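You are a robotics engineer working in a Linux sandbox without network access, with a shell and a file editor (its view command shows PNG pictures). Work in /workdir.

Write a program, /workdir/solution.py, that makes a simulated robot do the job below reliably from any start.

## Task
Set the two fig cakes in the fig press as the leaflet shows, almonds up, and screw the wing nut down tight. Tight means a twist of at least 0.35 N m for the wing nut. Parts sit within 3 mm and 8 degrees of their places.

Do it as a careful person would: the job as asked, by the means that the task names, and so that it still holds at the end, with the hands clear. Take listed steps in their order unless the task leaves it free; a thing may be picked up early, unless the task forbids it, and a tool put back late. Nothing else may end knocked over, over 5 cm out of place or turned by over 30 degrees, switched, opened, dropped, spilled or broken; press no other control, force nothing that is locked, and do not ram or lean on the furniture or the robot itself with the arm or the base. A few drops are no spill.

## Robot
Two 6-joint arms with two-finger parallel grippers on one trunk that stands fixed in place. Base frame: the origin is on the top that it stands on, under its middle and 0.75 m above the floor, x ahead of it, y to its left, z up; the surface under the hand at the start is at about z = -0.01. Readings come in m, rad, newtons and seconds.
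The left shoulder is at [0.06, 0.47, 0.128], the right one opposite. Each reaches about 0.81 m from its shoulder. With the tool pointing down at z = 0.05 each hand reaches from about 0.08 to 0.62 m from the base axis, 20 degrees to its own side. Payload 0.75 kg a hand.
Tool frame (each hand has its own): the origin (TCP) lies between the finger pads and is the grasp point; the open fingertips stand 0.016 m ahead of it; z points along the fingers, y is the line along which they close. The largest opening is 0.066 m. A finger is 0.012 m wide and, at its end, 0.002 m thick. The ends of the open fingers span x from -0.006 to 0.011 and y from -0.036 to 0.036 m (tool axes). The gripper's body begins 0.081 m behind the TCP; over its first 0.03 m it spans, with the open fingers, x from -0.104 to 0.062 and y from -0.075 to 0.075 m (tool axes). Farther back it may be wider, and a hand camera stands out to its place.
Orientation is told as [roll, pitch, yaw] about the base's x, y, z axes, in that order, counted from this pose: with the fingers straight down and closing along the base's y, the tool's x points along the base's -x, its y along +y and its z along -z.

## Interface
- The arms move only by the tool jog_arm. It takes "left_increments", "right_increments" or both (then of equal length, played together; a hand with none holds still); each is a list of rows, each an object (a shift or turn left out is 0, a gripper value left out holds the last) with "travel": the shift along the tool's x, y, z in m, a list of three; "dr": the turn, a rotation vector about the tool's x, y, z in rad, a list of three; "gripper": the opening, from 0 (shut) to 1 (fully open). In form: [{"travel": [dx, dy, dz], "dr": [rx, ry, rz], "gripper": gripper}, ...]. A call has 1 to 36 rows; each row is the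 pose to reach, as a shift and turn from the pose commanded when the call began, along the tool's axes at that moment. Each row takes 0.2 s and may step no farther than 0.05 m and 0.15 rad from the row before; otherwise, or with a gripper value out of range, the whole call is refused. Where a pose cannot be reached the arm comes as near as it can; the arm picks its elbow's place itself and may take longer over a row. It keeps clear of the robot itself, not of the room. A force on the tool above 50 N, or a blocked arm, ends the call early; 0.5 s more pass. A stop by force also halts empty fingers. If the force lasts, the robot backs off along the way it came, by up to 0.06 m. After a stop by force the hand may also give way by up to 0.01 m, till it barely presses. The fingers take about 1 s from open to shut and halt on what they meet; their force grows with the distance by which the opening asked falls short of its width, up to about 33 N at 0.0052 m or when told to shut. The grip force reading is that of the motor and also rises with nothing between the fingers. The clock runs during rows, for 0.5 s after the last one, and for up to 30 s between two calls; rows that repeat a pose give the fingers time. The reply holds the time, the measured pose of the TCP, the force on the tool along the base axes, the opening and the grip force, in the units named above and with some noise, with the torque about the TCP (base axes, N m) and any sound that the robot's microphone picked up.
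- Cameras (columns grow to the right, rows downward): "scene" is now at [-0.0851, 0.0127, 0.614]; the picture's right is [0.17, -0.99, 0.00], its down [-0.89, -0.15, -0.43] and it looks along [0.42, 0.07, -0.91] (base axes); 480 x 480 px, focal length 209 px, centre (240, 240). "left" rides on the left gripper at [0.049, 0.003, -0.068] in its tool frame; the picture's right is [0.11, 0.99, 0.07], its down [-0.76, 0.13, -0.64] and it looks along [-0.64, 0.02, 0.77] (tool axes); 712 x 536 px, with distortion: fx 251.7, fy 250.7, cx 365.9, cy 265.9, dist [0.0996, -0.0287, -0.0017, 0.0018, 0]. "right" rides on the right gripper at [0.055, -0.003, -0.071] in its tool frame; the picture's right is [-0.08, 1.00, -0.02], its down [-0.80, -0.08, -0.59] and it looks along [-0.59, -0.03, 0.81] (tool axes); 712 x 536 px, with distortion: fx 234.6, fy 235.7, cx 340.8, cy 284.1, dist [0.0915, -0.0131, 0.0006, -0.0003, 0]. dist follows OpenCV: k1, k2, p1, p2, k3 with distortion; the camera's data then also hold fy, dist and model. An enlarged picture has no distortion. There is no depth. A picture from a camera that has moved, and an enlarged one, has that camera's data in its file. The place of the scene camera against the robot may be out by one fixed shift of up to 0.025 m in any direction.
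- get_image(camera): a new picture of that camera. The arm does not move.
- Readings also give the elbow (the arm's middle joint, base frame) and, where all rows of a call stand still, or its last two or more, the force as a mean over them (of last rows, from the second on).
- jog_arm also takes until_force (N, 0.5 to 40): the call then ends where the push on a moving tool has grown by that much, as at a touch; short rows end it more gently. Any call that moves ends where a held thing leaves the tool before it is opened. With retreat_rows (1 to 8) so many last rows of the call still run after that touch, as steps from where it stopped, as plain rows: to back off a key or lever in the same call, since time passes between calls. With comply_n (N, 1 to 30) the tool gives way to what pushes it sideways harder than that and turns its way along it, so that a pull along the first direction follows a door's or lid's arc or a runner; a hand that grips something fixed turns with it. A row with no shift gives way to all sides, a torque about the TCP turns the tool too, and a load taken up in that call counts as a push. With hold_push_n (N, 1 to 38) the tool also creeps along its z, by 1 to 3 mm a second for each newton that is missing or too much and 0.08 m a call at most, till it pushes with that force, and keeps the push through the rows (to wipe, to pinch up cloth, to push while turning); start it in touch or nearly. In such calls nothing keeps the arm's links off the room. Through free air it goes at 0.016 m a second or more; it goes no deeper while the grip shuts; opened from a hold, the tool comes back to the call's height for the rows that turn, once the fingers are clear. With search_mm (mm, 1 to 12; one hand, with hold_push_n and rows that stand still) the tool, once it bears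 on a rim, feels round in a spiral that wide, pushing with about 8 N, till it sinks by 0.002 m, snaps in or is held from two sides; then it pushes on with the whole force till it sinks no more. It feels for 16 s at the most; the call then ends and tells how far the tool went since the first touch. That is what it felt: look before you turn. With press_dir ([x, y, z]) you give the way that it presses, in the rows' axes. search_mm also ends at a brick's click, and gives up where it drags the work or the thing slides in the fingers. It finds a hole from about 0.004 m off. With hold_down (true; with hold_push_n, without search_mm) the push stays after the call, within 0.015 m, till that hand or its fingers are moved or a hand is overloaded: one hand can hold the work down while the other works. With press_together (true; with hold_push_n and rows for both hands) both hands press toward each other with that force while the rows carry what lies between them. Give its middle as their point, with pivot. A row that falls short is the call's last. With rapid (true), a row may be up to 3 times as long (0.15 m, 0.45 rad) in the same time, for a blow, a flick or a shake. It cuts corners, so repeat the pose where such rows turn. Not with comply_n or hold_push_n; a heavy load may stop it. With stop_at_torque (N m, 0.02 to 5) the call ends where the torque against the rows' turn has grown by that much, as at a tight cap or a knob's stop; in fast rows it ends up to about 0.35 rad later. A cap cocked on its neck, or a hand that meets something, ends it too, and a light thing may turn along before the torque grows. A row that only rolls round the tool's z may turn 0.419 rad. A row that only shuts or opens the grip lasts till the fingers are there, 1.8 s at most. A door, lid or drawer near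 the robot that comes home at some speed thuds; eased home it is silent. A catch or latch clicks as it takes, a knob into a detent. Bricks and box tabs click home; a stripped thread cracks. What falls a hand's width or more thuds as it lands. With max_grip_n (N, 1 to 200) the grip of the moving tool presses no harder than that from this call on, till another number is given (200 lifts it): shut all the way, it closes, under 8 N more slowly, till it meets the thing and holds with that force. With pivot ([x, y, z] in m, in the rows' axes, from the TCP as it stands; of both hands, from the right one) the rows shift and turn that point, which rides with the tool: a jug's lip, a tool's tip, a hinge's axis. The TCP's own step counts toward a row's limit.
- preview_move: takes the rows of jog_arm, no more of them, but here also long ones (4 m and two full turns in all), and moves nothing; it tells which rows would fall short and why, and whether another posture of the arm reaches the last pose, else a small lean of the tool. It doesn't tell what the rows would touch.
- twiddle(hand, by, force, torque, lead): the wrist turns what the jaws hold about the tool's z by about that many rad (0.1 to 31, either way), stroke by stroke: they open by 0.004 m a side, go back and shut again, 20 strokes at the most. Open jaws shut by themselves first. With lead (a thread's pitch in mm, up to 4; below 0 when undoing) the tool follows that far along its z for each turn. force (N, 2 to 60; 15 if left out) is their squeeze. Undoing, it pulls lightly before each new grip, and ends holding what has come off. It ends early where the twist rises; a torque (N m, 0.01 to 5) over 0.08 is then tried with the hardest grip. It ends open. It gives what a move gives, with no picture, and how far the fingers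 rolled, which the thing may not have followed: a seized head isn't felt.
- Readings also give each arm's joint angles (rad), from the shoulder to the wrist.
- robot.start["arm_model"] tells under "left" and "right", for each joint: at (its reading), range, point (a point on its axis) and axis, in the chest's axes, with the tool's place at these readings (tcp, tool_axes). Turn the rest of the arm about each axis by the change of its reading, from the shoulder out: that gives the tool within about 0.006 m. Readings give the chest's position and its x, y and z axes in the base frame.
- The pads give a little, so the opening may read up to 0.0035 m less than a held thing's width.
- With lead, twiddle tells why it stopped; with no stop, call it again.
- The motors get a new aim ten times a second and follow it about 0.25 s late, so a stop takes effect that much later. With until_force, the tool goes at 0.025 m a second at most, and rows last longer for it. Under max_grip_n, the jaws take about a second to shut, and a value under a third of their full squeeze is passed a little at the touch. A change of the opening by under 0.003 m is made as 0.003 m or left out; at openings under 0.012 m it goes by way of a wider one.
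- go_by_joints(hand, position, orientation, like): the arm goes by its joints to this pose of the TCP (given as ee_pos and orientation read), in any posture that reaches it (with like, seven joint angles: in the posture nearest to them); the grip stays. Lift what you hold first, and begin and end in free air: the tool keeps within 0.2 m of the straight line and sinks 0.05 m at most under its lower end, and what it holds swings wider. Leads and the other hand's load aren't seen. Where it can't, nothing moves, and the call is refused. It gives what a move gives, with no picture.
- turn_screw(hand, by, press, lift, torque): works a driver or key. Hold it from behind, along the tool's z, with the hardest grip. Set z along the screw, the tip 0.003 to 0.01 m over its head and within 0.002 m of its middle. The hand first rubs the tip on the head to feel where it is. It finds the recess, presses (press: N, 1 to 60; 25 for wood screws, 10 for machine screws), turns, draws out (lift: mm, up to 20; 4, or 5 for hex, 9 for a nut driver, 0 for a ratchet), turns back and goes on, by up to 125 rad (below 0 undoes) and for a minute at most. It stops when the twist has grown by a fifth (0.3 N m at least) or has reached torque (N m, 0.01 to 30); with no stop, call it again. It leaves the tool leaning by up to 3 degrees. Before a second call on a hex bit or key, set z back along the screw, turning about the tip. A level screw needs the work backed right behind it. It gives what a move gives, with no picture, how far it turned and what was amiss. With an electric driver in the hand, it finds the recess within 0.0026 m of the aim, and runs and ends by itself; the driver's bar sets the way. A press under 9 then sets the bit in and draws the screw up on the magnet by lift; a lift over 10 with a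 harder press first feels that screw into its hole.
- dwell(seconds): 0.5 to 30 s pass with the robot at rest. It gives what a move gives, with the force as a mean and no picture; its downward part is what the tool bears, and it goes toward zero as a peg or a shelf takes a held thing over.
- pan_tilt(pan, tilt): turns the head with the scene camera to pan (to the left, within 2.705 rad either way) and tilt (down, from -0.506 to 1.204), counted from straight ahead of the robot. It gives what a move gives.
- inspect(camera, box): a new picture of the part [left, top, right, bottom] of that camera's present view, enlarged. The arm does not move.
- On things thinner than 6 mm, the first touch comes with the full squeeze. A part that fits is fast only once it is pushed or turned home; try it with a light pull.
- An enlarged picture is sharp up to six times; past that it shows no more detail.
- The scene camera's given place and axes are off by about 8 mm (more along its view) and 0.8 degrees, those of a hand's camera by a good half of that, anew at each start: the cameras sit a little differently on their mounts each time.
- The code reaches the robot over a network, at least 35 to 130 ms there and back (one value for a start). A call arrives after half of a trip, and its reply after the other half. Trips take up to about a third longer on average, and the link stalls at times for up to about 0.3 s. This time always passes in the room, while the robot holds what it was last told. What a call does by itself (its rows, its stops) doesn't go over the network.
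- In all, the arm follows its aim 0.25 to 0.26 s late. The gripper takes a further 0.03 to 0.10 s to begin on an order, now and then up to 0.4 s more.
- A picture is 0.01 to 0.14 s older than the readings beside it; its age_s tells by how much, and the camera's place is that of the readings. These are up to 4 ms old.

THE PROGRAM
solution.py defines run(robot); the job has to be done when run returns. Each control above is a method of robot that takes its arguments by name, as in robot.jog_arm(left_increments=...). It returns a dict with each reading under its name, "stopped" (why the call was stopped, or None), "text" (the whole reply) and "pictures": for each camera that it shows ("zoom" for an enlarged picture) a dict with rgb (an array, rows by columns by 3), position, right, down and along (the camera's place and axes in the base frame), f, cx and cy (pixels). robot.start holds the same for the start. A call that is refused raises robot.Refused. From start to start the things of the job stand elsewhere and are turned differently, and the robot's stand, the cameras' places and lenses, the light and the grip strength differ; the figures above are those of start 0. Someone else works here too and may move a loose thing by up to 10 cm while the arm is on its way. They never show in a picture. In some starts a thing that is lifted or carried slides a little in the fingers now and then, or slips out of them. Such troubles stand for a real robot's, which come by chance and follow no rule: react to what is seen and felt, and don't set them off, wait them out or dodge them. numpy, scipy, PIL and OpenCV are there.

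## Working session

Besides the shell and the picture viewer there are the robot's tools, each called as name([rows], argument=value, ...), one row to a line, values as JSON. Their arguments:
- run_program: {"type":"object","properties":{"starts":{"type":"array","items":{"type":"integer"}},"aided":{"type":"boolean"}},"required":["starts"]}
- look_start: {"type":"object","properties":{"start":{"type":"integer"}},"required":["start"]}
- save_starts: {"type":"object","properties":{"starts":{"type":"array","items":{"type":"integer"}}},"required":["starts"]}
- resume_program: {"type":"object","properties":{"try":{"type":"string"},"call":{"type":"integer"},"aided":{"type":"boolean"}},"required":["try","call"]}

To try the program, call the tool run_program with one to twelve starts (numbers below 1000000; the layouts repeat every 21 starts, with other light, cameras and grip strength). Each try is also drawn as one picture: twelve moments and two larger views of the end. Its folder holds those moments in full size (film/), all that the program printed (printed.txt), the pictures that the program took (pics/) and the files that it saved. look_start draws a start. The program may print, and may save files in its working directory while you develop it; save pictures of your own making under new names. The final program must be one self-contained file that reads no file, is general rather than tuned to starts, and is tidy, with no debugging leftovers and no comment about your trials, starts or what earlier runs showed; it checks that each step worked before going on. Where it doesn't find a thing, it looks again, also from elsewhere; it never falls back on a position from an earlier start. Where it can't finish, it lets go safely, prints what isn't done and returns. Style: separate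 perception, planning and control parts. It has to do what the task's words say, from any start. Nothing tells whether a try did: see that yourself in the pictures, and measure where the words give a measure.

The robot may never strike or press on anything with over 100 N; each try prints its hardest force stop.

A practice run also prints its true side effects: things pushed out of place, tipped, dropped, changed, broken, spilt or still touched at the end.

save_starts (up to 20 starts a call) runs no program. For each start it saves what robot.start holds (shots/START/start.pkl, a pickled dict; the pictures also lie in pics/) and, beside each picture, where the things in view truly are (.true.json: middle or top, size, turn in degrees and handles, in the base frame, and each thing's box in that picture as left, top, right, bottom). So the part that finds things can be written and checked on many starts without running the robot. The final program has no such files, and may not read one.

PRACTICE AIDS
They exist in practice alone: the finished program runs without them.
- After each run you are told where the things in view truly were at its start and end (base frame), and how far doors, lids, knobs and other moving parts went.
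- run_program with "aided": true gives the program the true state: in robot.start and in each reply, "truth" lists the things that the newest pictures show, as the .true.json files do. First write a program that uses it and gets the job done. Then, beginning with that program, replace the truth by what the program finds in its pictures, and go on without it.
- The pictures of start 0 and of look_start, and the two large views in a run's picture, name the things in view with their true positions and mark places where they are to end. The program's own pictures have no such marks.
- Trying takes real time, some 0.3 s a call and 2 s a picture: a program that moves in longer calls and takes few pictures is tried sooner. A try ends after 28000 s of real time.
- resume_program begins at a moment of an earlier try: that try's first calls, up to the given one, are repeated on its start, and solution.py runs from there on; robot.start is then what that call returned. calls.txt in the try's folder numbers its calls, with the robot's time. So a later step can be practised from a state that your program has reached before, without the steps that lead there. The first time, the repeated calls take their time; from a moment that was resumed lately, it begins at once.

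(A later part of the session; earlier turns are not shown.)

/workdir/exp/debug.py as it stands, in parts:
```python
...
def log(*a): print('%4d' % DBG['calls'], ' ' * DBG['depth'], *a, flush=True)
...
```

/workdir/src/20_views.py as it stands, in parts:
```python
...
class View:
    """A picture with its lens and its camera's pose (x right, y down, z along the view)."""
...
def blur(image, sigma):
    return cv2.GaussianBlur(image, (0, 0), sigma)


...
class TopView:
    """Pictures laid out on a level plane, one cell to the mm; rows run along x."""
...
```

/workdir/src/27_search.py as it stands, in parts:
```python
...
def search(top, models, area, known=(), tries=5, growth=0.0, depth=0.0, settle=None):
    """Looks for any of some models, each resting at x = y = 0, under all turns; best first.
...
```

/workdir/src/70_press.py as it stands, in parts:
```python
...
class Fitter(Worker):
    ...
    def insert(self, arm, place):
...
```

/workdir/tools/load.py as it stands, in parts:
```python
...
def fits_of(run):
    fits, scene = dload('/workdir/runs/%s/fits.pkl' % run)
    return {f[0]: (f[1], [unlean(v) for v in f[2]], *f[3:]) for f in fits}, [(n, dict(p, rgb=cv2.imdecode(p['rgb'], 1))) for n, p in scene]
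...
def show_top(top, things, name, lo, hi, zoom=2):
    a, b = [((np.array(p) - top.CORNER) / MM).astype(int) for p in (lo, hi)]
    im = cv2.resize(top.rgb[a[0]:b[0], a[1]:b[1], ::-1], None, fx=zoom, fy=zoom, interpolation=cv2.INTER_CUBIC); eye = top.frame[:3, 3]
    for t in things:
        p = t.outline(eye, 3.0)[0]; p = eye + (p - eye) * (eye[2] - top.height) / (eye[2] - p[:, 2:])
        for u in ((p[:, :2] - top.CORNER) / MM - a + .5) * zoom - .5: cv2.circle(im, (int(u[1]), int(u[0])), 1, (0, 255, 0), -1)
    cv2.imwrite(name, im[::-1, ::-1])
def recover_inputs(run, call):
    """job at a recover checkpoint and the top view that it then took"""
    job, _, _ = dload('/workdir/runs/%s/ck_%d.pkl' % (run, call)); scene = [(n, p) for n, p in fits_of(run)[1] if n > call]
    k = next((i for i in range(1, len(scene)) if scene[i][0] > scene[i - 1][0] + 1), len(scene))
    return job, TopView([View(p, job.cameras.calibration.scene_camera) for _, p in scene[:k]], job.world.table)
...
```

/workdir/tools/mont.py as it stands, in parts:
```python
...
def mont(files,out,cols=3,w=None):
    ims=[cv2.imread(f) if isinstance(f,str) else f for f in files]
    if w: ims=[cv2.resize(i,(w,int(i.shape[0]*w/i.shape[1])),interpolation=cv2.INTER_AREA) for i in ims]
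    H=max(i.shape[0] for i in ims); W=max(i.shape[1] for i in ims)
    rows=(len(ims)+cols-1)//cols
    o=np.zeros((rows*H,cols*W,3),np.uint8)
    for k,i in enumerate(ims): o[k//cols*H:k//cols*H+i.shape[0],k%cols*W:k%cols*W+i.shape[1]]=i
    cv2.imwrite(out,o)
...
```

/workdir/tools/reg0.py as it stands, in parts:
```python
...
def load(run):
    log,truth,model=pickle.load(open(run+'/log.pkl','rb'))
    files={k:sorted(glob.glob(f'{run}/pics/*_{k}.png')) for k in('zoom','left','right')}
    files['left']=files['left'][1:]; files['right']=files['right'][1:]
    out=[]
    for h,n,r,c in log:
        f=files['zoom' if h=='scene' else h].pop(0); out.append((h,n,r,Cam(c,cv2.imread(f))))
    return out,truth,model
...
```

run_program(starts=[63,64,65,67,70,73,75,79,82], aided=true)

```text
start 63: the program ran to its end; ended at 1611 s after 1270 calls; force stops 0; side effects: none; picture: runs/032_start63/film.png
truly, at the start (base frame, m): press base middle [0.302, 0.119, 0.076], turned -84.0 degrees; steel mould middle [0.205, 0.388, 0.015], turned -125.0 degrees; fig cake middle [0.346, 0.408, 0.015], turned 51.0 degrees; wooden follower middle [0.328, -0.108, 0.014], turned -84.0 degrees; steel mould middle [0.107, 0.297, 0.015], turned -99.0 degrees; fig cake middle [0.321, 0.305, 0.015], turned -9.0 degrees; wooden follower middle [0.234, -0.223, 0.014], turned 12.0 degrees; press bar middle [0.491, -0.098, -0.001], turned -126.0 degrees; press spring middle [0.124, 0.021, 0.014], turned 63.0 degrees; brass washer middle [0.122, -0.06, 0.013], turned 80.0 degrees; wing nut middle [0.104, -0.13, 0.012], turned -176.0 degrees; leaflet middle [0.527, 0.45, 0.133], turned -84.0 degrees; fig board middle [0.325, 0.373, -0.005], turned -99.0 degrees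; peg board middle [0.122, -0.06, 0.003], turned -83.0 degrees
truly, at the end (base frame, m): press base middle [0.301, 0.122, 0.076], turned -85.0 degrees; steel mould middle [0.294, 0.193, 0.043], turned -45.0 degrees; fig cake middle [0.295, 0.192, 0.039], turned 155.0 degrees; wooden follower middle [0.295, 0.193, 0.077], turned 95.0 degrees; steel mould middle [0.307, 0.051, 0.043], turned -154.0 degrees; fig cake middle [0.308, 0.053, 0.039], turned -111.0 degrees; wooden follower middle [0.308, 0.051, 0.076], turned -84.0 degrees; press bar middle [0.301, 0.122, 0.097], turned -85.0 degrees; press spring middle [0.301, 0.122, 0.121], turned 84.0 degrees; brass washer middle [0.301, 0.121, 0.139], turned -34.0 degrees; wing nut middle [0.301, 0.122, 0.155], turned 18.0 degrees; fig board middle [0.325, 0.373, -0.005], turned -99.0 degrees; leaflet middle [0.527, 0.45, 0.133], turned -84.0 degrees
1267  finish -> nut at [  0.9  -0.1 150. ]
Done: the press is assembled and its nut is tight.
1270  end t=1927 cpu=203

start 64: the program ran to its end; ended at 1011 s after 836 calls; force stops 0; side effects: none; picture: runs/032_start64/film.png
truly, at the start (base frame, m): press base middle [0.202, 0.14, 0.075], turned -78.0 degrees; steel mould middle [0.314, -0.142, 0.015], turned -54.0 degrees; fig cake middle [0.196, -0.159, 0.015], turned 131.0 degrees; wooden follower middle [0.121, 0.34, 0.014], turned -106.0 degrees; steel mould middle [0.316, -0.063, 0.015], turned -68.0 degrees; fig cake middle [0.195, -0.246, 0.015], turned 70.0 degrees; wooden follower middle [0.03, 0.318, 0.014], turned 10.0 degrees; press bar middle [0.409, -0.091, 0.0], turned -93.0 degrees; press spring middle [0.303, 0.465, 0.014], turned 153.0 degrees; brass washer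 middle [0.291, 0.41, 0.014], turned -77.0 degrees; wing nut middle [0.319, 0.33, 0.012], turned 109.0 degrees; leaflet middle [0.484, 0.513, 0.121], turned -73.0 degrees; peg board middle [0.291, 0.41, 0.003], turned -75.0 degrees; stoneware crock middle [0.539, -0.238, 0.067], turned -89.0 degrees; fig board middle [0.195, -0.203, -0.004], turned -72.0 degrees
truly, at the end (base frame, m): press base middle [0.202, 0.14, 0.075], turned -78.0 degrees; steel mould middle [0.217, 0.072, 0.043], turned 155.0 degrees; fig cake middle [0.188, 0.206, 0.039], turned -158.0 degrees; wooden follower middle [0.385, 0.135, 0.013], turned -146.0 degrees; steel mould middle [0.187, 0.208, 0.043], turned -116.0 degrees; fig cake middle [0.217, 0.072, 0.039], turned 83.0 degrees; wooden follower middle [0.188, 0.207, 0.076], turned 102.0 degrees; press bar middle [0.409, -0.091, 0.0], turned -93.0 degrees; press spring middle [0.303, 0.465, 0.014], turned 153.0 degrees; brass washer middle [0.291, 0.41, 0.014], turned -77.0 degrees; wing nut middle [0.319, 0.33, 0.012], turned 109.0 degrees; stoneware crock middle [0.539, -0.238, 0.067], turned -89.0 degrees; peg board middle [0.291, 0.41, 0.003], turned -75.0 degrees; leaflet middle [0.484, 0.513, 0.121], turned -73.0 degrees
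Not done: a nut is not in the press.
Not done: the nut is not tight.
 836  end t=1481 cpu=389

start 65: the program ran to its end; ended at 1753 s after 1445 calls; force stops 0; side effects: none; picture: runs/032_start65/film.png
truly, at the start (base frame, m): press base middle [0.31, 0.1, 0.068], turned -103.0 degrees; steel mould middle [0.275, -0.055, 0.013], turned -128.0 degrees; fig cake middle [0.394, 0.39, 0.013], turned 149.0 degrees; wooden follower middle [0.224, 0.306, 0.012], turned -114.0 degrees; steel mould middle [0.155, 0.27, 0.013], turned -98.0 degrees; fig cake middle [0.343, 0.3, 0.013], turned 53.0 degrees; wooden follower middle [0.29, -0.205, 0.012], turned -39.0 degrees; press bar middle [0.438, -0.097, -0.001], turned -80.0 degrees; press spring middle [0.18, -0.048, 0.012], turned 136.0 degrees; brass washer middle [0.165, -0.131, 0.011], turned -92.0 degrees; wing nut middle [0.143, -0.195, 0.01], turned 33.0 degrees; peg board middle [0.165, -0.131, 0.001], turned -93.0 degrees; fig board middle [0.367, 0.351, -0.005], turned -110.0 degrees; leaflet middle [0.66, 0.288, 0.12], turned -97.0 degrees
truly, at the end (base frame, m): press base middle [0.31, 0.101, 0.068], turned -103.0 degrees; steel mould middle [0.325, 0.164, 0.038], turned 133.0 degrees; wooden follower middle [0.324, 0.163, 0.069], turned -103.0 degrees; steel mould middle [0.296, 0.037, 0.038], turned -48.0 degrees; wooden follower middle [0.295, 0.038, 0.069], turned 77.0 degrees; press bar middle [0.309, 0.101, 0.087], turned 77.0 degrees; press spring middle [0.31, 0.101, 0.11], turned 158.0 degrees; brass washer middle [0.31, 0.101, 0.126], turned 11.0 degrees; wing nut middle [0.31, 0.101, 0.14], turned 138.0 degrees; fig board middle [0.368, 0.352, -0.005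], turned -110.0 degrees
1442  finish -> nut at [  0.4   0.3 149.7]
Done: the press is assembled and its nut is tight.
1445  end t=2087 cpu=226

start 67: the program ran to its end; ended at 1406 s after 951 calls; force stops 0; side effects: none; picture: runs/032_start67/film.png
truly, at the start (base frame, m): press base middle [0.21, 0.048, 0.077], turned -106.0 degrees; steel mould middle [0.204, 0.374, 0.019], turned -50.0 degrees; fig cake middle [0.111, -0.198, 0.019], turned -155.0 degrees; wooden follower middle [0.31, -0.087, 0.018], turned -101.0 degrees; steel mould middle [0.212, -0.231, 0.019], turned -123.0 degrees; fig cake middle [0.075, -0.288, 0.019], turned 14.0 degrees; wooden follower middle [0.128, 0.267, 0.018], turned 10.0 degrees; press bar middle [0.444, -0.126, 0.004], turned -78.0 degrees; press spring middle [0.385, 0.364, 0.018], turned -121.0 degrees; brass washer middle [0.356, 0.315, 0.017], turned 91.0 degrees; wing nut middle [0.346, 0.263, 0.016], turned 50.0 degrees; peg board middle [0.356, 0.315, 0.007], turned -100.0 degrees; leaflet middle [0.608, 0.321, 0.133], turned -91.0 degrees; fig board middle [0.1, -0.228, 0.0], turned -97.0 degrees; stoneware crock middle [0.428, -0.37, 0.066], turned -83.0 degrees
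truly, at the end (base frame, m): press base middle [0.21, 0.048, 0.077], turned -106.0 degrees; steel mould middle [0.229, 0.114, 0.046], turned -99.0 degrees; fig cake middle [0.229, 0.114, 0.042], turned 142.0 degrees; wooden follower middle [0.229, 0.113, 0.079], turned -107.0 degrees; steel mould middle [0.19, -0.017, 0.046], turned 25.0 degrees; fig cake middle [0.191, -0.017, 0.042], turned 134.0 degrees; wooden follower middle [0.365, 0.128, 0.017], turned -30.0 degrees; press bar middle [0.444, -0.126, 0.004], turned -78.0 degrees; wing nut middle [0.346, 0.263, 0.016], turned 50.0 degrees; stoneware crock middle [0.428, -0.37, 0.066], turned -83.0 degrees; peg board middle [0.356, 0.315, 0.007], turned -100.0 degrees; fig board middle [0.1, -0.228, 0.0], turned -97.0 degrees
Not done: a nut is not in the press.
Not done: the nut is not tight.
 951  end t=2148 cpu=704

start 70: the program ran to its end; ended at 1732 s after 1451 calls; force stops 0; side effects: none; picture: runs/032_start70/film.png
truly, at the start (base frame, m): press base middle [0.18, 0.083, 0.084], turned -98.0 degrees; steel mould middle [0.039, 0.314, 0.021], turned -62.0 degrees; fig cake middle [0.214, -0.206, 0.02], turned 111.0 degrees; wooden follower middle [0.31, -0.083, 0.02], turned -85.0 degrees; steel mould middle [0.252, 0.319, 0.021], turned -66.0 degrees; fig cake middle [0.198, -0.13, 0.02], turned 126.0 degrees; wooden follower middle [0.394, -0.215, 0.02], turned -6.0 degrees; press bar middle [0.387, -0.045, 0.006], turned -104.0 degrees; press spring middle [0.356, 0.216, 0.02], turned 104.0 degrees; brass washer middle [0.354, 0.255, 0.02], turned 104.0 degrees; wing nut middle [0.345, 0.33, 0.018], turned -53.0 degrees; fig board middle [0.199, -0.173,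 0.001], turned 91.0 degrees; peg board middle [0.354, 0.255, 0.009], turned 92.0 degrees; stoneware crock middle [0.585, -0.284, 0.068], turned -77.0 degrees; leaflet middle [0.584, 0.355, 0.12], turned -92.0 degrees
truly, at the end (base frame, m): press base middle [0.18, 0.083, 0.084], turned -98.0 degrees; steel mould middle [0.171, 0.011, 0.051], turned -114.0 degrees; wooden follower middle [0.19, 0.155, 0.085], turned -98.0 degrees; steel mould middle [0.191, 0.155, 0.051], turned 2.0 degrees; wooden follower middle [0.171, 0.011, 0.085], turned 82.0 degrees; press bar middle [0.18, 0.083, 0.106], turned -98.0 degrees; press spring middle [0.179, 0.083, 0.131], turned 45.0 degrees; brass washer middle [0.18, 0.083, 0.149], turned 38.0 degrees; wing nut middle [0.261, 0.216, 0.006], turned -70.0 degrees; peg board middle [0.354, 0.255, 0.009], turned 92.0 degrees; leaflet middle [0.584, 0.355, 0.12], turned -92.0 degrees; fig board middle [0.199, -0.173, 0.001], turned 91.0 degrees
Not done: a nut is not in the press.
Not done: the nut is not tight.
1451  end t=2336 cpu=549

start 73: the program ran to its end; ended at 1482 s after 1193 calls; force stops 0; side effects: none; picture: runs/032_start73/film.png
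truly, at the start (base frame, m): press base middle [0.139, 0.027, 0.082], turned -103.0 degrees; steel mould middle [0.18, 0.3, 0.018], turned -85.0 degrees; fig cake middle [0.311, 0.316, 0.018], turned -24.0 degrees; wooden follower middle [0.289, -0.062, 0.017], turned -146.0 degrees; steel mould middle [0.282, 0.077, 0.018], turned -108.0 degrees; fig cake middle [0.267, 0.234, 0.018], turned 103.0 degrees; wooden follower middle [0.297, -0.258, 0.017], turned -65.0 degrees; press bar middle [0.408, -0.131, 0.002], turned -100.0 degrees; press spring middle [0.094, -0.173, 0.017], turned -102.0 degrees; brass washer middle [0.052, -0.234, 0.017], turned 55.0 degrees; wing nut middle [0.021, -0.312, 0.015], turned -21.0 degrees; leaflet middle [0.469, 0.268, 0.128], turned -99.0 degrees; fig board middle [0.29, 0.266, -0.002], turned -99.0 degrees; peg board middle [0.052, -0.234, 0.006], turned -113.0 degrees; stoneware crock middle [0.477, -0.489, 0.07], turned -50.0 degrees
truly, at the end (base frame, m): press base middle [0.146, 0.028, 0.082], turned -108.0 degrees; steel mould middle [0.169, 0.098, 0.048], turned -12.0 degrees; wooden follower middle [0.169, 0.099, 0.083], turned -109.0 degrees; steel mould middle [0.122, -0.044, 0.048], turned 154.0 degrees; fig cake middle [0.169, 0.097, 0.044], turned 172.0 degrees; wooden follower middle [0.122, -0.043, 0.083], turned -108.0 degrees; press bar middle [0.145, 0.028, 0.105], turned -108.0 degrees; brass washer middle [0.146, 0.028, 0.149], turned 34.0 degrees; wing nut middle [0.146, 0.028, 0.166], turned -83.0 degrees; stoneware crock middle [0.477, -0.489, 0.07], turned -50.0 degrees; fig board middle [0.291, 0.267, -0.002], turned -99.0 degrees; leaflet middle [0.469, 0.268, 0.128], turned -99.0 degrees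; peg board middle [0.051, -0.234, 0.006], turned -113.0 degrees
1190  finish -> nut at [  0.   -0.8 149. ]
Done: the press is assembled and its nut is tight.
1193  end t=1867 cpu=166

start 75: the program ran to its end; ended at 2208 s after 1711 calls; force stops 0; side effects: none; picture: runs/032_start75/film.png
truly, at the start (base frame, m): press base middle [0.227, 0.045, 0.079], turned -109.0 degrees; steel mould middle [0.228, 0.377, 0.017], turned -141.0 degrees; fig cake middle [0.454, 0.263, 0.017], turned -107.0 degrees; wooden follower middle [0.291, -0.13, 0.016], turned -144.0 degrees; steel mould middle [0.28, 0.273, 0.017], turned -104.0 degrees; fig cake middle [0.423, 0.17, 0.017], turned -89.0 degrees; wooden follower middle [0.3, -0.243, 0.016], turned 5.0 degrees; press bar middle [0.441, -0.122, 0.002], turned -71.0 degrees; press spring middle [0.137, -0.116, 0.016], turned 36.0 degrees; brass washer middle [0.114, -0.198, 0.016], turned 85.0 degrees; wing nut middle [0.1, -0.259, 0.014], turned -47.0 degrees; fig board middle [0.445, 0.227, -0.002], turned -96.0 degrees; peg board middle [0.114, -0.198, 0.005], turned -113.0 degrees; leaflet middle [0.653, 0.228, 0.115], turned -112.0 degrees; stoneware crock middle [0.457, -0.501, 0.06], turned -117.0 degrees
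truly, at the end (base frame, m): press base middle [0.228, 0.043, 0.079], turned -109.0 degrees; steel mould middle [0.252, 0.11, 0.046], turned -87.0 degrees; wooden follower middle [0.252, 0.11, 0.081], turned -109.0 degrees; steel mould middle [0.204, -0.026, 0.046], turned 162.0 degrees; wooden follower middle [0.204, -0.027, 0.081], turned 71.0 degrees; press bar middle [0.228, 0.042, 0.101], turned -109.0 degrees; press spring middle [0.228, 0.042, 0.126], turned -30.0 degrees; brass washer middle [0.228, 0.043, 0.144], turned -80.0 degrees; wing nut middle [0.119, -0.034, 0.007], turned -70.0 degrees; stoneware crock middle [0.457, -0.501, 0.06], turned -117.0 degrees; peg board middle [0.109, -0.2, 0.005], turned -111.0 degrees
Not done: a nut is not in the press.
Not done: the nut is not tight.
1711  end t=2989 cpu=828

start 79: the program ran to its end; ended at 1512 s after 1777 calls; force stops 0; side effects: none; picture: runs/032_start79/film.png
truly, at the start (base frame, m): press base middle [0.212, 0.089, 0.082], turned -100.0 degrees; steel mould middle [0.16, 0.352, 0.017], turned -85.0 degrees; fig cake middle [0.15, -0.141, 0.016], turned -152.0 degrees; wooden follower middle [0.246, 0.311, 0.016], turned -92.0 degrees; steel mould middle [0.283, -0.088, 0.017], turned -85.0 degrees; fig cake middle [0.124, -0.245, 0.016], turned 54.0 degrees; wooden follower middle [0.278, -0.206, 0.016], turned -34.0 degrees; press bar middle [0.431, -0.099, 0.001], turned -152.0 degrees; press spring middle [0.422, 0.419, 0.016], turned -45.0 degrees; brass washer middle [0.382, 0.386, 0.016], turned 47.0 degrees; wing nut middle [0.349, 0.306, 0.014], turned -110.0 degrees; leaflet middle [0.562, 0.307, 0.132], turned -105.0 degrees; peg board middle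 [0.382, 0.386, 0.004], turned -120.0 degrees; fig board middle [0.142, -0.202, -0.004], turned -95.0 degrees
truly, at the end (base frame, m): press base middle [0.212, 0.089, 0.082], turned -100.0 degrees; steel mould middle [0.224, 0.164, 0.047], turned -5.0 degrees; wooden follower middle [0.224, 0.164, 0.083], turned -100.0 degrees; steel mould middle [0.199, 0.014, 0.047], turned 160.0 degrees; wooden follower middle [0.199, 0.014, 0.083], turned 80.0 degrees; press bar middle [0.212, 0.089, 0.104], turned -100.0 degrees; press spring middle [0.212, 0.088, 0.13], turned -115.0 degrees; brass washer middle [0.262, 0.062, 0.024], turned -2.0 degrees; wing nut middle [0.349, 0.306, 0.014], turned -110.0 degrees; stoneware crock middle [0.468, -0.445, 0.068], turned -120.0 degrees; peg board middle [0.382, 0.386, 0.004], turned -120.0 degrees; leaflet middle [0.562, 0.307, 0.132], turned -105.0 degrees; fig board middle [0.141, -0.202, -0.004], turned -95.0 degrees
Not done: a nut is not in the press.
Not done: the nut is not tight.
1777  end t=1909 cpu=219

start 82: the program ran to its end; ended at 1227 s after 1144 calls; force stops 0; side effects: none; picture: runs/032_start82/film.png
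truly, at the start (base frame, m): press base middle [0.26, 0.058, 0.074], turned -66.0 degrees; steel mould middle [0.425, -0.262, 0.014], turned -68.0 degrees; fig cake middle [0.371, 0.358, 0.015], turned -44.0 degrees; wooden follower middle [0.273, 0.315, 0.013], turned -65.0 degrees; steel mould middle [0.321, -0.103, 0.014], turned -114.0 degrees; fig cake middle [0.417, 0.272, 0.015], turned 133.0 degrees; wooden follower middle [0.095, 0.301, 0.013], turned -49.0 degrees; press bar middle [0.449, -0.061, -0.001], turned -120.0 degrees; press spring middle [0.235, -0.118, 0.013], turned -35.0 degrees; brass washer middle [0.222, -0.203, 0.013], turned -82.0 degrees; wing nut middle [0.209, -0.272, 0.011], turned -132.0 degrees; peg board middle [0.222, -0.203, 0.002], turned -88.0 degrees; fig board middle [0.391, 0.307, -0.005], turned -71.0 degrees; stoneware crock middle [0.627, -0.278, 0.061], turned -81.0 degrees; leaflet middle [0.595, 0.411, 0.116], turned -84.0 degrees
truly, at the end (base frame, m): press base middle [0.261, 0.058, 0.074], turned -66.0 degrees; steel mould middle [0.289, -0.006, 0.042], turned -135.0 degrees; wooden follower middle [0.233, 0.121, 0.075], turned -66.0 degrees; steel mould middle [0.233, 0.121, 0.042], turned 164.0 degrees; wooden follower middle [0.289, -0.006, 0.075], turned -67.0 degrees; press bar middle [0.261, 0.058, 0.095], turned -66.0 degrees; press spring middle [0.355, -0.092, -0.001], turned -138.0 degrees; brass washer middle [0.222, -0.203, 0.013], turned -82.0 degrees; wing nut middle [0.209, -0.272, 0.011], turned -132.0 degrees; fig board middle [0.391, 0.307, -0.005], turned -71.0 degrees; peg board middle [0.222, -0.203, 0.002], turned -88.0 degrees; leaflet middle [0.595, 0.411, 0.116], turned -84.0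 degrees
Not done: a nut is not in the press.
Not done: the nut is not tight.
1144  end t=1469 cpu=221
```

```bash
cd /workdir && cat > tools/drops.py <<'E'
import sys,glob,re
for f in sorted(sum((glob.glob('/workdir/runs/%s*/out.txt'%a) for a in sys.argv[1:]),[])):
    print('==',f.split('/')[-2]); seen={}
    for l in open(f):
        if not re.search(r'DROP|TRUTH|TROUBLE|recover ->|Error',l) or 'TRUTH []' in l: continue
        c,t=l.strip().split(None,1); t=re.sub(r'scale \S+ table \S+ ','',t); t=re.sub(r' \d+:.*','',t) if 'TROUBLE' in t else t.split(', ')[0] if 'recover' in t else t
        t=re.sub(' +',' ',t); key=re.sub(r'q\d.*','',t); seen[key]=seen.get(key,0)+1
        if seen[key]==1: print('  ',c,t[:130])
    print('   repeated:',{k[:45]:v for k,v in seen.items() if v>2})
E
python3 tools/drops.py 032
```

```text
== 032_start63
   0 DROPS [np.str_('nut'), np.str_('cake'), np.str_('follower')]
   249 DROP cake at [350.5 394.1 57.5]
   253 TRUTH [([0.347, 0.395, 0.015], 57.0, 0), ([0.321, 0.305, 0.015], -9.0, 0)]
   254 TROUBLE the cake slipped out of the left hand
   279 recover -> cake [350 396 16] t0 q0.74
   442 DROP follower at [232.2 144.7 138.3]
   446 TRUTH [([0.165, 0.132, 0.015], -85.0, 102), ([0.234, -0.223, 0.014], 12.0, 0)]
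   447 TROUBLE the follower slipped out of the left hand
   472 recover -> follower [166 133 15] t101 q0.48
   923 DROP nut at [200.3 -5.9 28.8]
   927 TRUTH [([0.198, -0.007, 0.004], 35.0, 0)]
   928 TROUBLE the nut slipped out of the right hand
   954 recover -> nut [200 -6 4] t0 q0.66
   repeated: {}
== 032_start64
   0 DROPS [np.str_('washer'), np.str_('cake'), np.str_('follower')]
   188 TROUBLE the mould slipped out of the right hand
   215 recover -> mould [ 313 -138 17] t0 q0.62
   317 DROP cake at [301.1 172.9 129.1]
   321 TRUTH [([0.296, 0.171, 0.005], 141.0, 0), ([0.195, -0.246, 0.015], 70.0, 0)]
   322 TROUBLE the cake slipped out of the left hand
   349 recover -> cake [302 171 8] t0 q0.71
   522 DROP follower at [277. 136. 168.1]
   526 TRUTH [([0.385, 0.135, 0.013], -146.0, 111), ([0.03, 0.318, 0.014], 10.0, 0)]
   527 TROUBLE the follower slipped out of the left hand
   554 recover -> follower [392 135 13] t110 q0.54
   627 TROUBLE there is no way to move the follower
   695 recover -> follower [ 581 -501 16] t90 q0.49
   702 TROUBLE the follower is not where it was expected
   777 recover -> follower [ 594 -512 17] t90 q0.50
   818 recover -> follower [ 601 -517 17] t90 q0.48
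   833 TROUBLE there is no clear way for the arm
   repeated: {'TROUBLE there is no way to move the follower': 8, 'TROUBLE the follower is not where it was expe': 4, 'TROUBLE there is no clear way for the arm': 4}
== 032_start65
   0 DROPS [np.str_('cake'), np.str_('mould'), np.str_('washer')]
   114 DROP mould at [326.8 239.3 84. ]
   118 TRUTH [([0.275, -0.055, 0.013], -128.0, 0), ([0.324, 0.25, 0.023], 12.0, 30)]
   119 TROUBLE the mould slipped out of the left hand
   141 recover -> mould [-27 253 18] t90 q0.50
   148 TROUBLE the mould is not where it was expected
   170 recover -> mould [-27 257 18] t90 q0.50
   199 recover -> mould [-23 310 22] t90 q0.48
   228 recover -> mould [-23 309 21] t90 q0.48
   257 recover -> mould [-104 -187 18] t90 q0.59
   363 recover -> mould [284 254 15] t0 q0.62
   457 DROP cake at [318.5 245.9 97.2]
   461 TRUTH [([0.317, 0.25, 0.003], 98.0, 0), ([0.343, 0.302, 0.013], 53.0, 0)]
   462 TROUBLE the cake slipped out of the left hand
   484 recover -> cake [318 249 4] t0 q0.69
   994 DROP washer at [218. -89.6 82.9]
   998 TRUTH [([0.219, -0.089, -0.007], -91.0, 0)]
   999 TROUBLE the washer slipped out of the left hand
   1021 recover -> washer [218 -90 -7] t0 q0.75
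   repeated: {'TROUBLE the mould is not where it was expecte': 5}
== 032_start67
   0 DROPS [np.str_('spring'), np.str_('follower'), np.str_('mould')]
   112 DROP mould at [299.5 107.7 89.1]
   116 TRUTH [([0.327, 0.052, 0.024], 48.0, 90), ([0.212, -0.231, 0.019], -123.0, 0)]
   117 TROUBLE the mould slipped out of the left hand
   135 recover -> mould [324 51 24] t90 q0.60
   545 DROP follower at [285.6 98.3 132.4]
   549 TRUTH [([0.31, -0.087, 0.018], -101.0, 0), ([0.365, 0.128, 0.017], -30.0, 111)]
   550 TROUBLE the follower slipped out of the left hand
   568 recover -> follower [362 128 17] t110 q0.43
   568 TROUBLE there is no way to move the follower
   618 recover -> follower [180 459 19] t110 q0.40
   625 TROUBLE the follower is not where it was expected
   650 recover -> follower [180 461 18] t110 q0.41
   682 recover -> follower [ 6 -62 19] t101 q0.40
   751 recover -> follower [362 231 29] t101 q0.36
   776 recover -> follower [189 -54 47] t90 q0.41
   844 recover -> follower [ 486 -316 18] t110 q0.58
   941 recover -> follower [238 71 45] t90 q0.37
   repeated: {'TROUBLE there is no way to move the follower': 10, 'TROUBLE the follower is not where it was expe': 12}
== 032_start70
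   0 DROPS [np.str_('nut'), np.str_('spring'), np.str_('cake')]
   256 DROP cake at [128. 37.6 182.2]
   260 TRUTH [([0.214, -0.206, 0.02], 111.0, 0), ([0.033, 0.103, 0.011], -129.0, 0)]
   261 TROUBLE the cake slipped out of the left hand
   287 recover -> cake [ 30 100 12] t0 q0.75
   679 DROP spring at [303. 175.5 92.2]
   683 TRUTH [([0.304, 0.18, 0.012], 86.0, 0)]
   684 TROUBLE the spring slipped out of the left hand
   710 recover -> spring [301 178 12] t0 q0.63
   892 DROP nut at [308.8 223. 102.1]
   896 TRUTH [([0.261, 0.216, 0.006], -70.0, 96)]
   897 TROUBLE the nut slipped out of the left hand
   923 recover -> nut [294 200 7] t123 q0.44
   923 TROUBLE there is no way to move the nut
   930 TROUBLE the nut is not where it was expected
   956 recover -> nut [258 214 6] t95 q0.50
   989 recover -> nut [294 202 7] t123 q0.44
   1098 recover -> nut [ 113 -354 5] t123 q0.63
   1176 recover -> nut [ 112 -354 5] t123 q0.63
   1254 recover -> nut [ 134 -355 5] t123 q0.59
   1448 recover -> base [179 81 80] t0 q0.55
   1448 TROUBLE no nut was found
   repeated: {'TROUBLE there is no way to move the nut': 10, 'TROUBLE the nut is not where it was expected': 16}
== 032_start73
   0 DROPS [np.str_('washer'), np.str_('cake'), np.str_('nut')]
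   240 DROP cake at [250.4 276.1 89.7]
   244 TRUTH [([0.068, 0.191, 0.02], -153.0, 90), ([0.267, 0.234, 0.018], 103.0, 0)]
   245 TROUBLE the cake slipped out of the left hand
   263 recover -> cake [ 75 193 20] t90 q0.55
   723 DROP washer at [ 81.2 -192.4 104. ]
   727 TRUTH [([0.074, -0.192, 0.004], 50.0, 0)]
   728 TROUBLE the washer slipped out of the right hand
   746 recover -> washer [ 80 -191 8] t0 q0.82
   848 DROP nut at [257.7 -3.1 41.8]
   852 TRUTH [([0.245, 0.001, 0.007], 140.0, 0)]
   853 TROUBLE the nut slipped out of the right hand
   871 recover -> nut [252 1 8] t0 q0.68
   repeated: {}
== 032_start75
   0 DROPS [np.str_('spring'), np.str_('nut'), np.str_('washer')]
   154 TROUBLE the mould is not where it was expected
   175 recover -> mould [213 265 18] t0 q0.64
   681 DROP spring at [201.4 90.1 175.4]
   685 TRUTH [([0.198, 0.096, 0.037], 43.0, 0)]
   686 TROUBLE the spring slipped out of the right hand
   707 recover -> spring [203 92 38] t0 q0.58
   820 DROP washer at [ 137.3 -168.7 95.1]
   824 TRUTH [([0.137, -0.165, 0.003], 81.0, 0)]
   825 TROUBLE the washer slipped out of the right hand
   846 recover -> washer [ 138 -168 4] t0 q0.75
   945 DROP nut at [116.4 -66.3 64.5]
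   949 TRUTH [([0.119, -0.034, 0.007], -70.0, 68)]
   950 TROUBLE the nut slipped out of the right hand
   978 TROUBLE the nut is not where it was expected
   1014 recover -> nut [161 -73 23] t123 q0.48
   1014 TROUBLE there is no way to move the nut
   1087 recover -> nut [166 -75 23] t123 q0.49
   1198 recover -> base [233 38 78] t0 q0.53
   1198 TROUBLE no nut was found
   1708 recover -> base [232 38 79] t0 q0.53
   repeated: {'TROUBLE the nut is not where it was expected': 18, 'recover -> base [233 38 78] t0 ': 5, 'TROUBLE no nut was found': 6}
== 032_start79
   0 DROPS [np.str_('nut'), np.str_('cake'), np.str_('washer')]
   257 DROP cake at [304. -17.3 119.5]
   261 TRUTH [([0.312, -0.022, 0.006], -142.0, 0), ([0.124, -0.245, 0.016], 54.0, 0)]
   262 TROUBLE the cake slipped out of the left hand
   283 recover -> cake [309 -21 10] t0 q0.73
   749 DROP washer at [259.4 60.9 187.4]
   753 TRUTH [([0.262, 0.062, 0.024], -2.0, 0)]
   754 TROUBLE the washer slipped out of the left hand
   782 TROUBLE the washer is not where it was expected
   856 recover -> nut [343 307 16] t0 q0.65
   856 TROUBLE no washer was found
   repeated: {'TROUBLE the washer is not where it was expect': 20, 'recover -> nut [343 307 16] t0 ': 10, 'TROUBLE no washer was found': 10}
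== 032_start82
   0 DROPS [np.str_('spring'), np.str_('bar'), np.str_('nut')]
   563 DROP bar at [419.1 -42.7 46.4]
   567 TRUTH [([0.422, -0.035, -0.001], -109.0, 0)]
   568 TROUBLE the bar slipped out of the right hand
   595 recover -> bar [421 -37 -1] t0 q0.77
   707 DROP spring at [270.5 -45.5 155.6]
   711 TRUTH [([0.355, -0.092, -0.001], -138.0, 90)]
   712 TROUBLE the spring slipped out of the right hand
   746 TROUBLE the spring does not sit in its place
   746 recover -> spring [262 53 117] t2 q0.00
   753 TROUBLE the spring is not where it was expected
   787 recover -> spring [261 53 117] t2 q0.00
   831 recover -> spring [261 52 116] t2 q0.00
   875 recover -> spring [257 61 127] t2 q0.00
   909 recover -> spring [265 -91 -1] t90 q0.46
   950 recover -> spring [261 53 116] t2 q0.00
   994 recover -> spring [258 61 128] t2 q0.00
   1018 TROUBLE the fingers did not close on the spring
   1059 recover -> spring [258 61 134] t2 q0.00
   1100 recover -> spring [262 53 116] t2 q0.00
   repeated: {'TROUBLE the spring does not sit in its place': 8, 'TROUBLE the spring is not where it was expect': 13}
```

```bash
cd /workdir && cat >> tools/load.py <<'E'
def first_top(run, job):
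    scene = fits_of(run)[1]; k = next((i for i in range(1, len(scene)) if scene[i][0] > scene[i - 1][0] + 1), len(scene))
    return TopView([View(p, job.cameras.calibration.scene_camera) for _, p in scene[1:k]], job.world.table)
E
cat > /tmp/b.py <<'E'
exec(open('/workdir/tools/load.py').read())
sys.path.insert(0,'/workdir/tools'); from mont import mont
ims=[];ds=[]
for i,(run,c,p) in enumerate((('032_start65',119,(.324,.25)),('032_start70',897,(.261,.216)),('032_start75',950,(.125,-.037)),('032_start82',712,(.355,-.092)))):
    job,top=recover_inputs(run,c); p=np.array(p); show_top(top,[],'/tmp/m%d.png'%i,p-.04,p+.06,4); ims.append('/tmp/m%d.png'%i)
    f=first_top(run,job); d=blur(np.log(top.rgb+20.0)-np.log(f.rgb+20.0),1.5); d=np.abs(d).max(axis=-1)
    ds.append(cv2.cvtColor(cv2.resize(np.clip(d*800,0,255).astype(np.uint8)[::-1,::-1],(800,571),interpolation=cv2.INTER_AREA),cv2.COLOR_GRAY2BGR))
mont(ims,'/tmp/m.png',4,400); a=cv2.imread('/tmp/m.png'); cv2.imwrite('/tmp/m.png',np.vstack([a,np.hstack(ds[:2]),np.hstack(ds[2:])]))
E
OMP_NUM_THREADS=1 python3 /tmp/b.py
```

```text
(no output)
```

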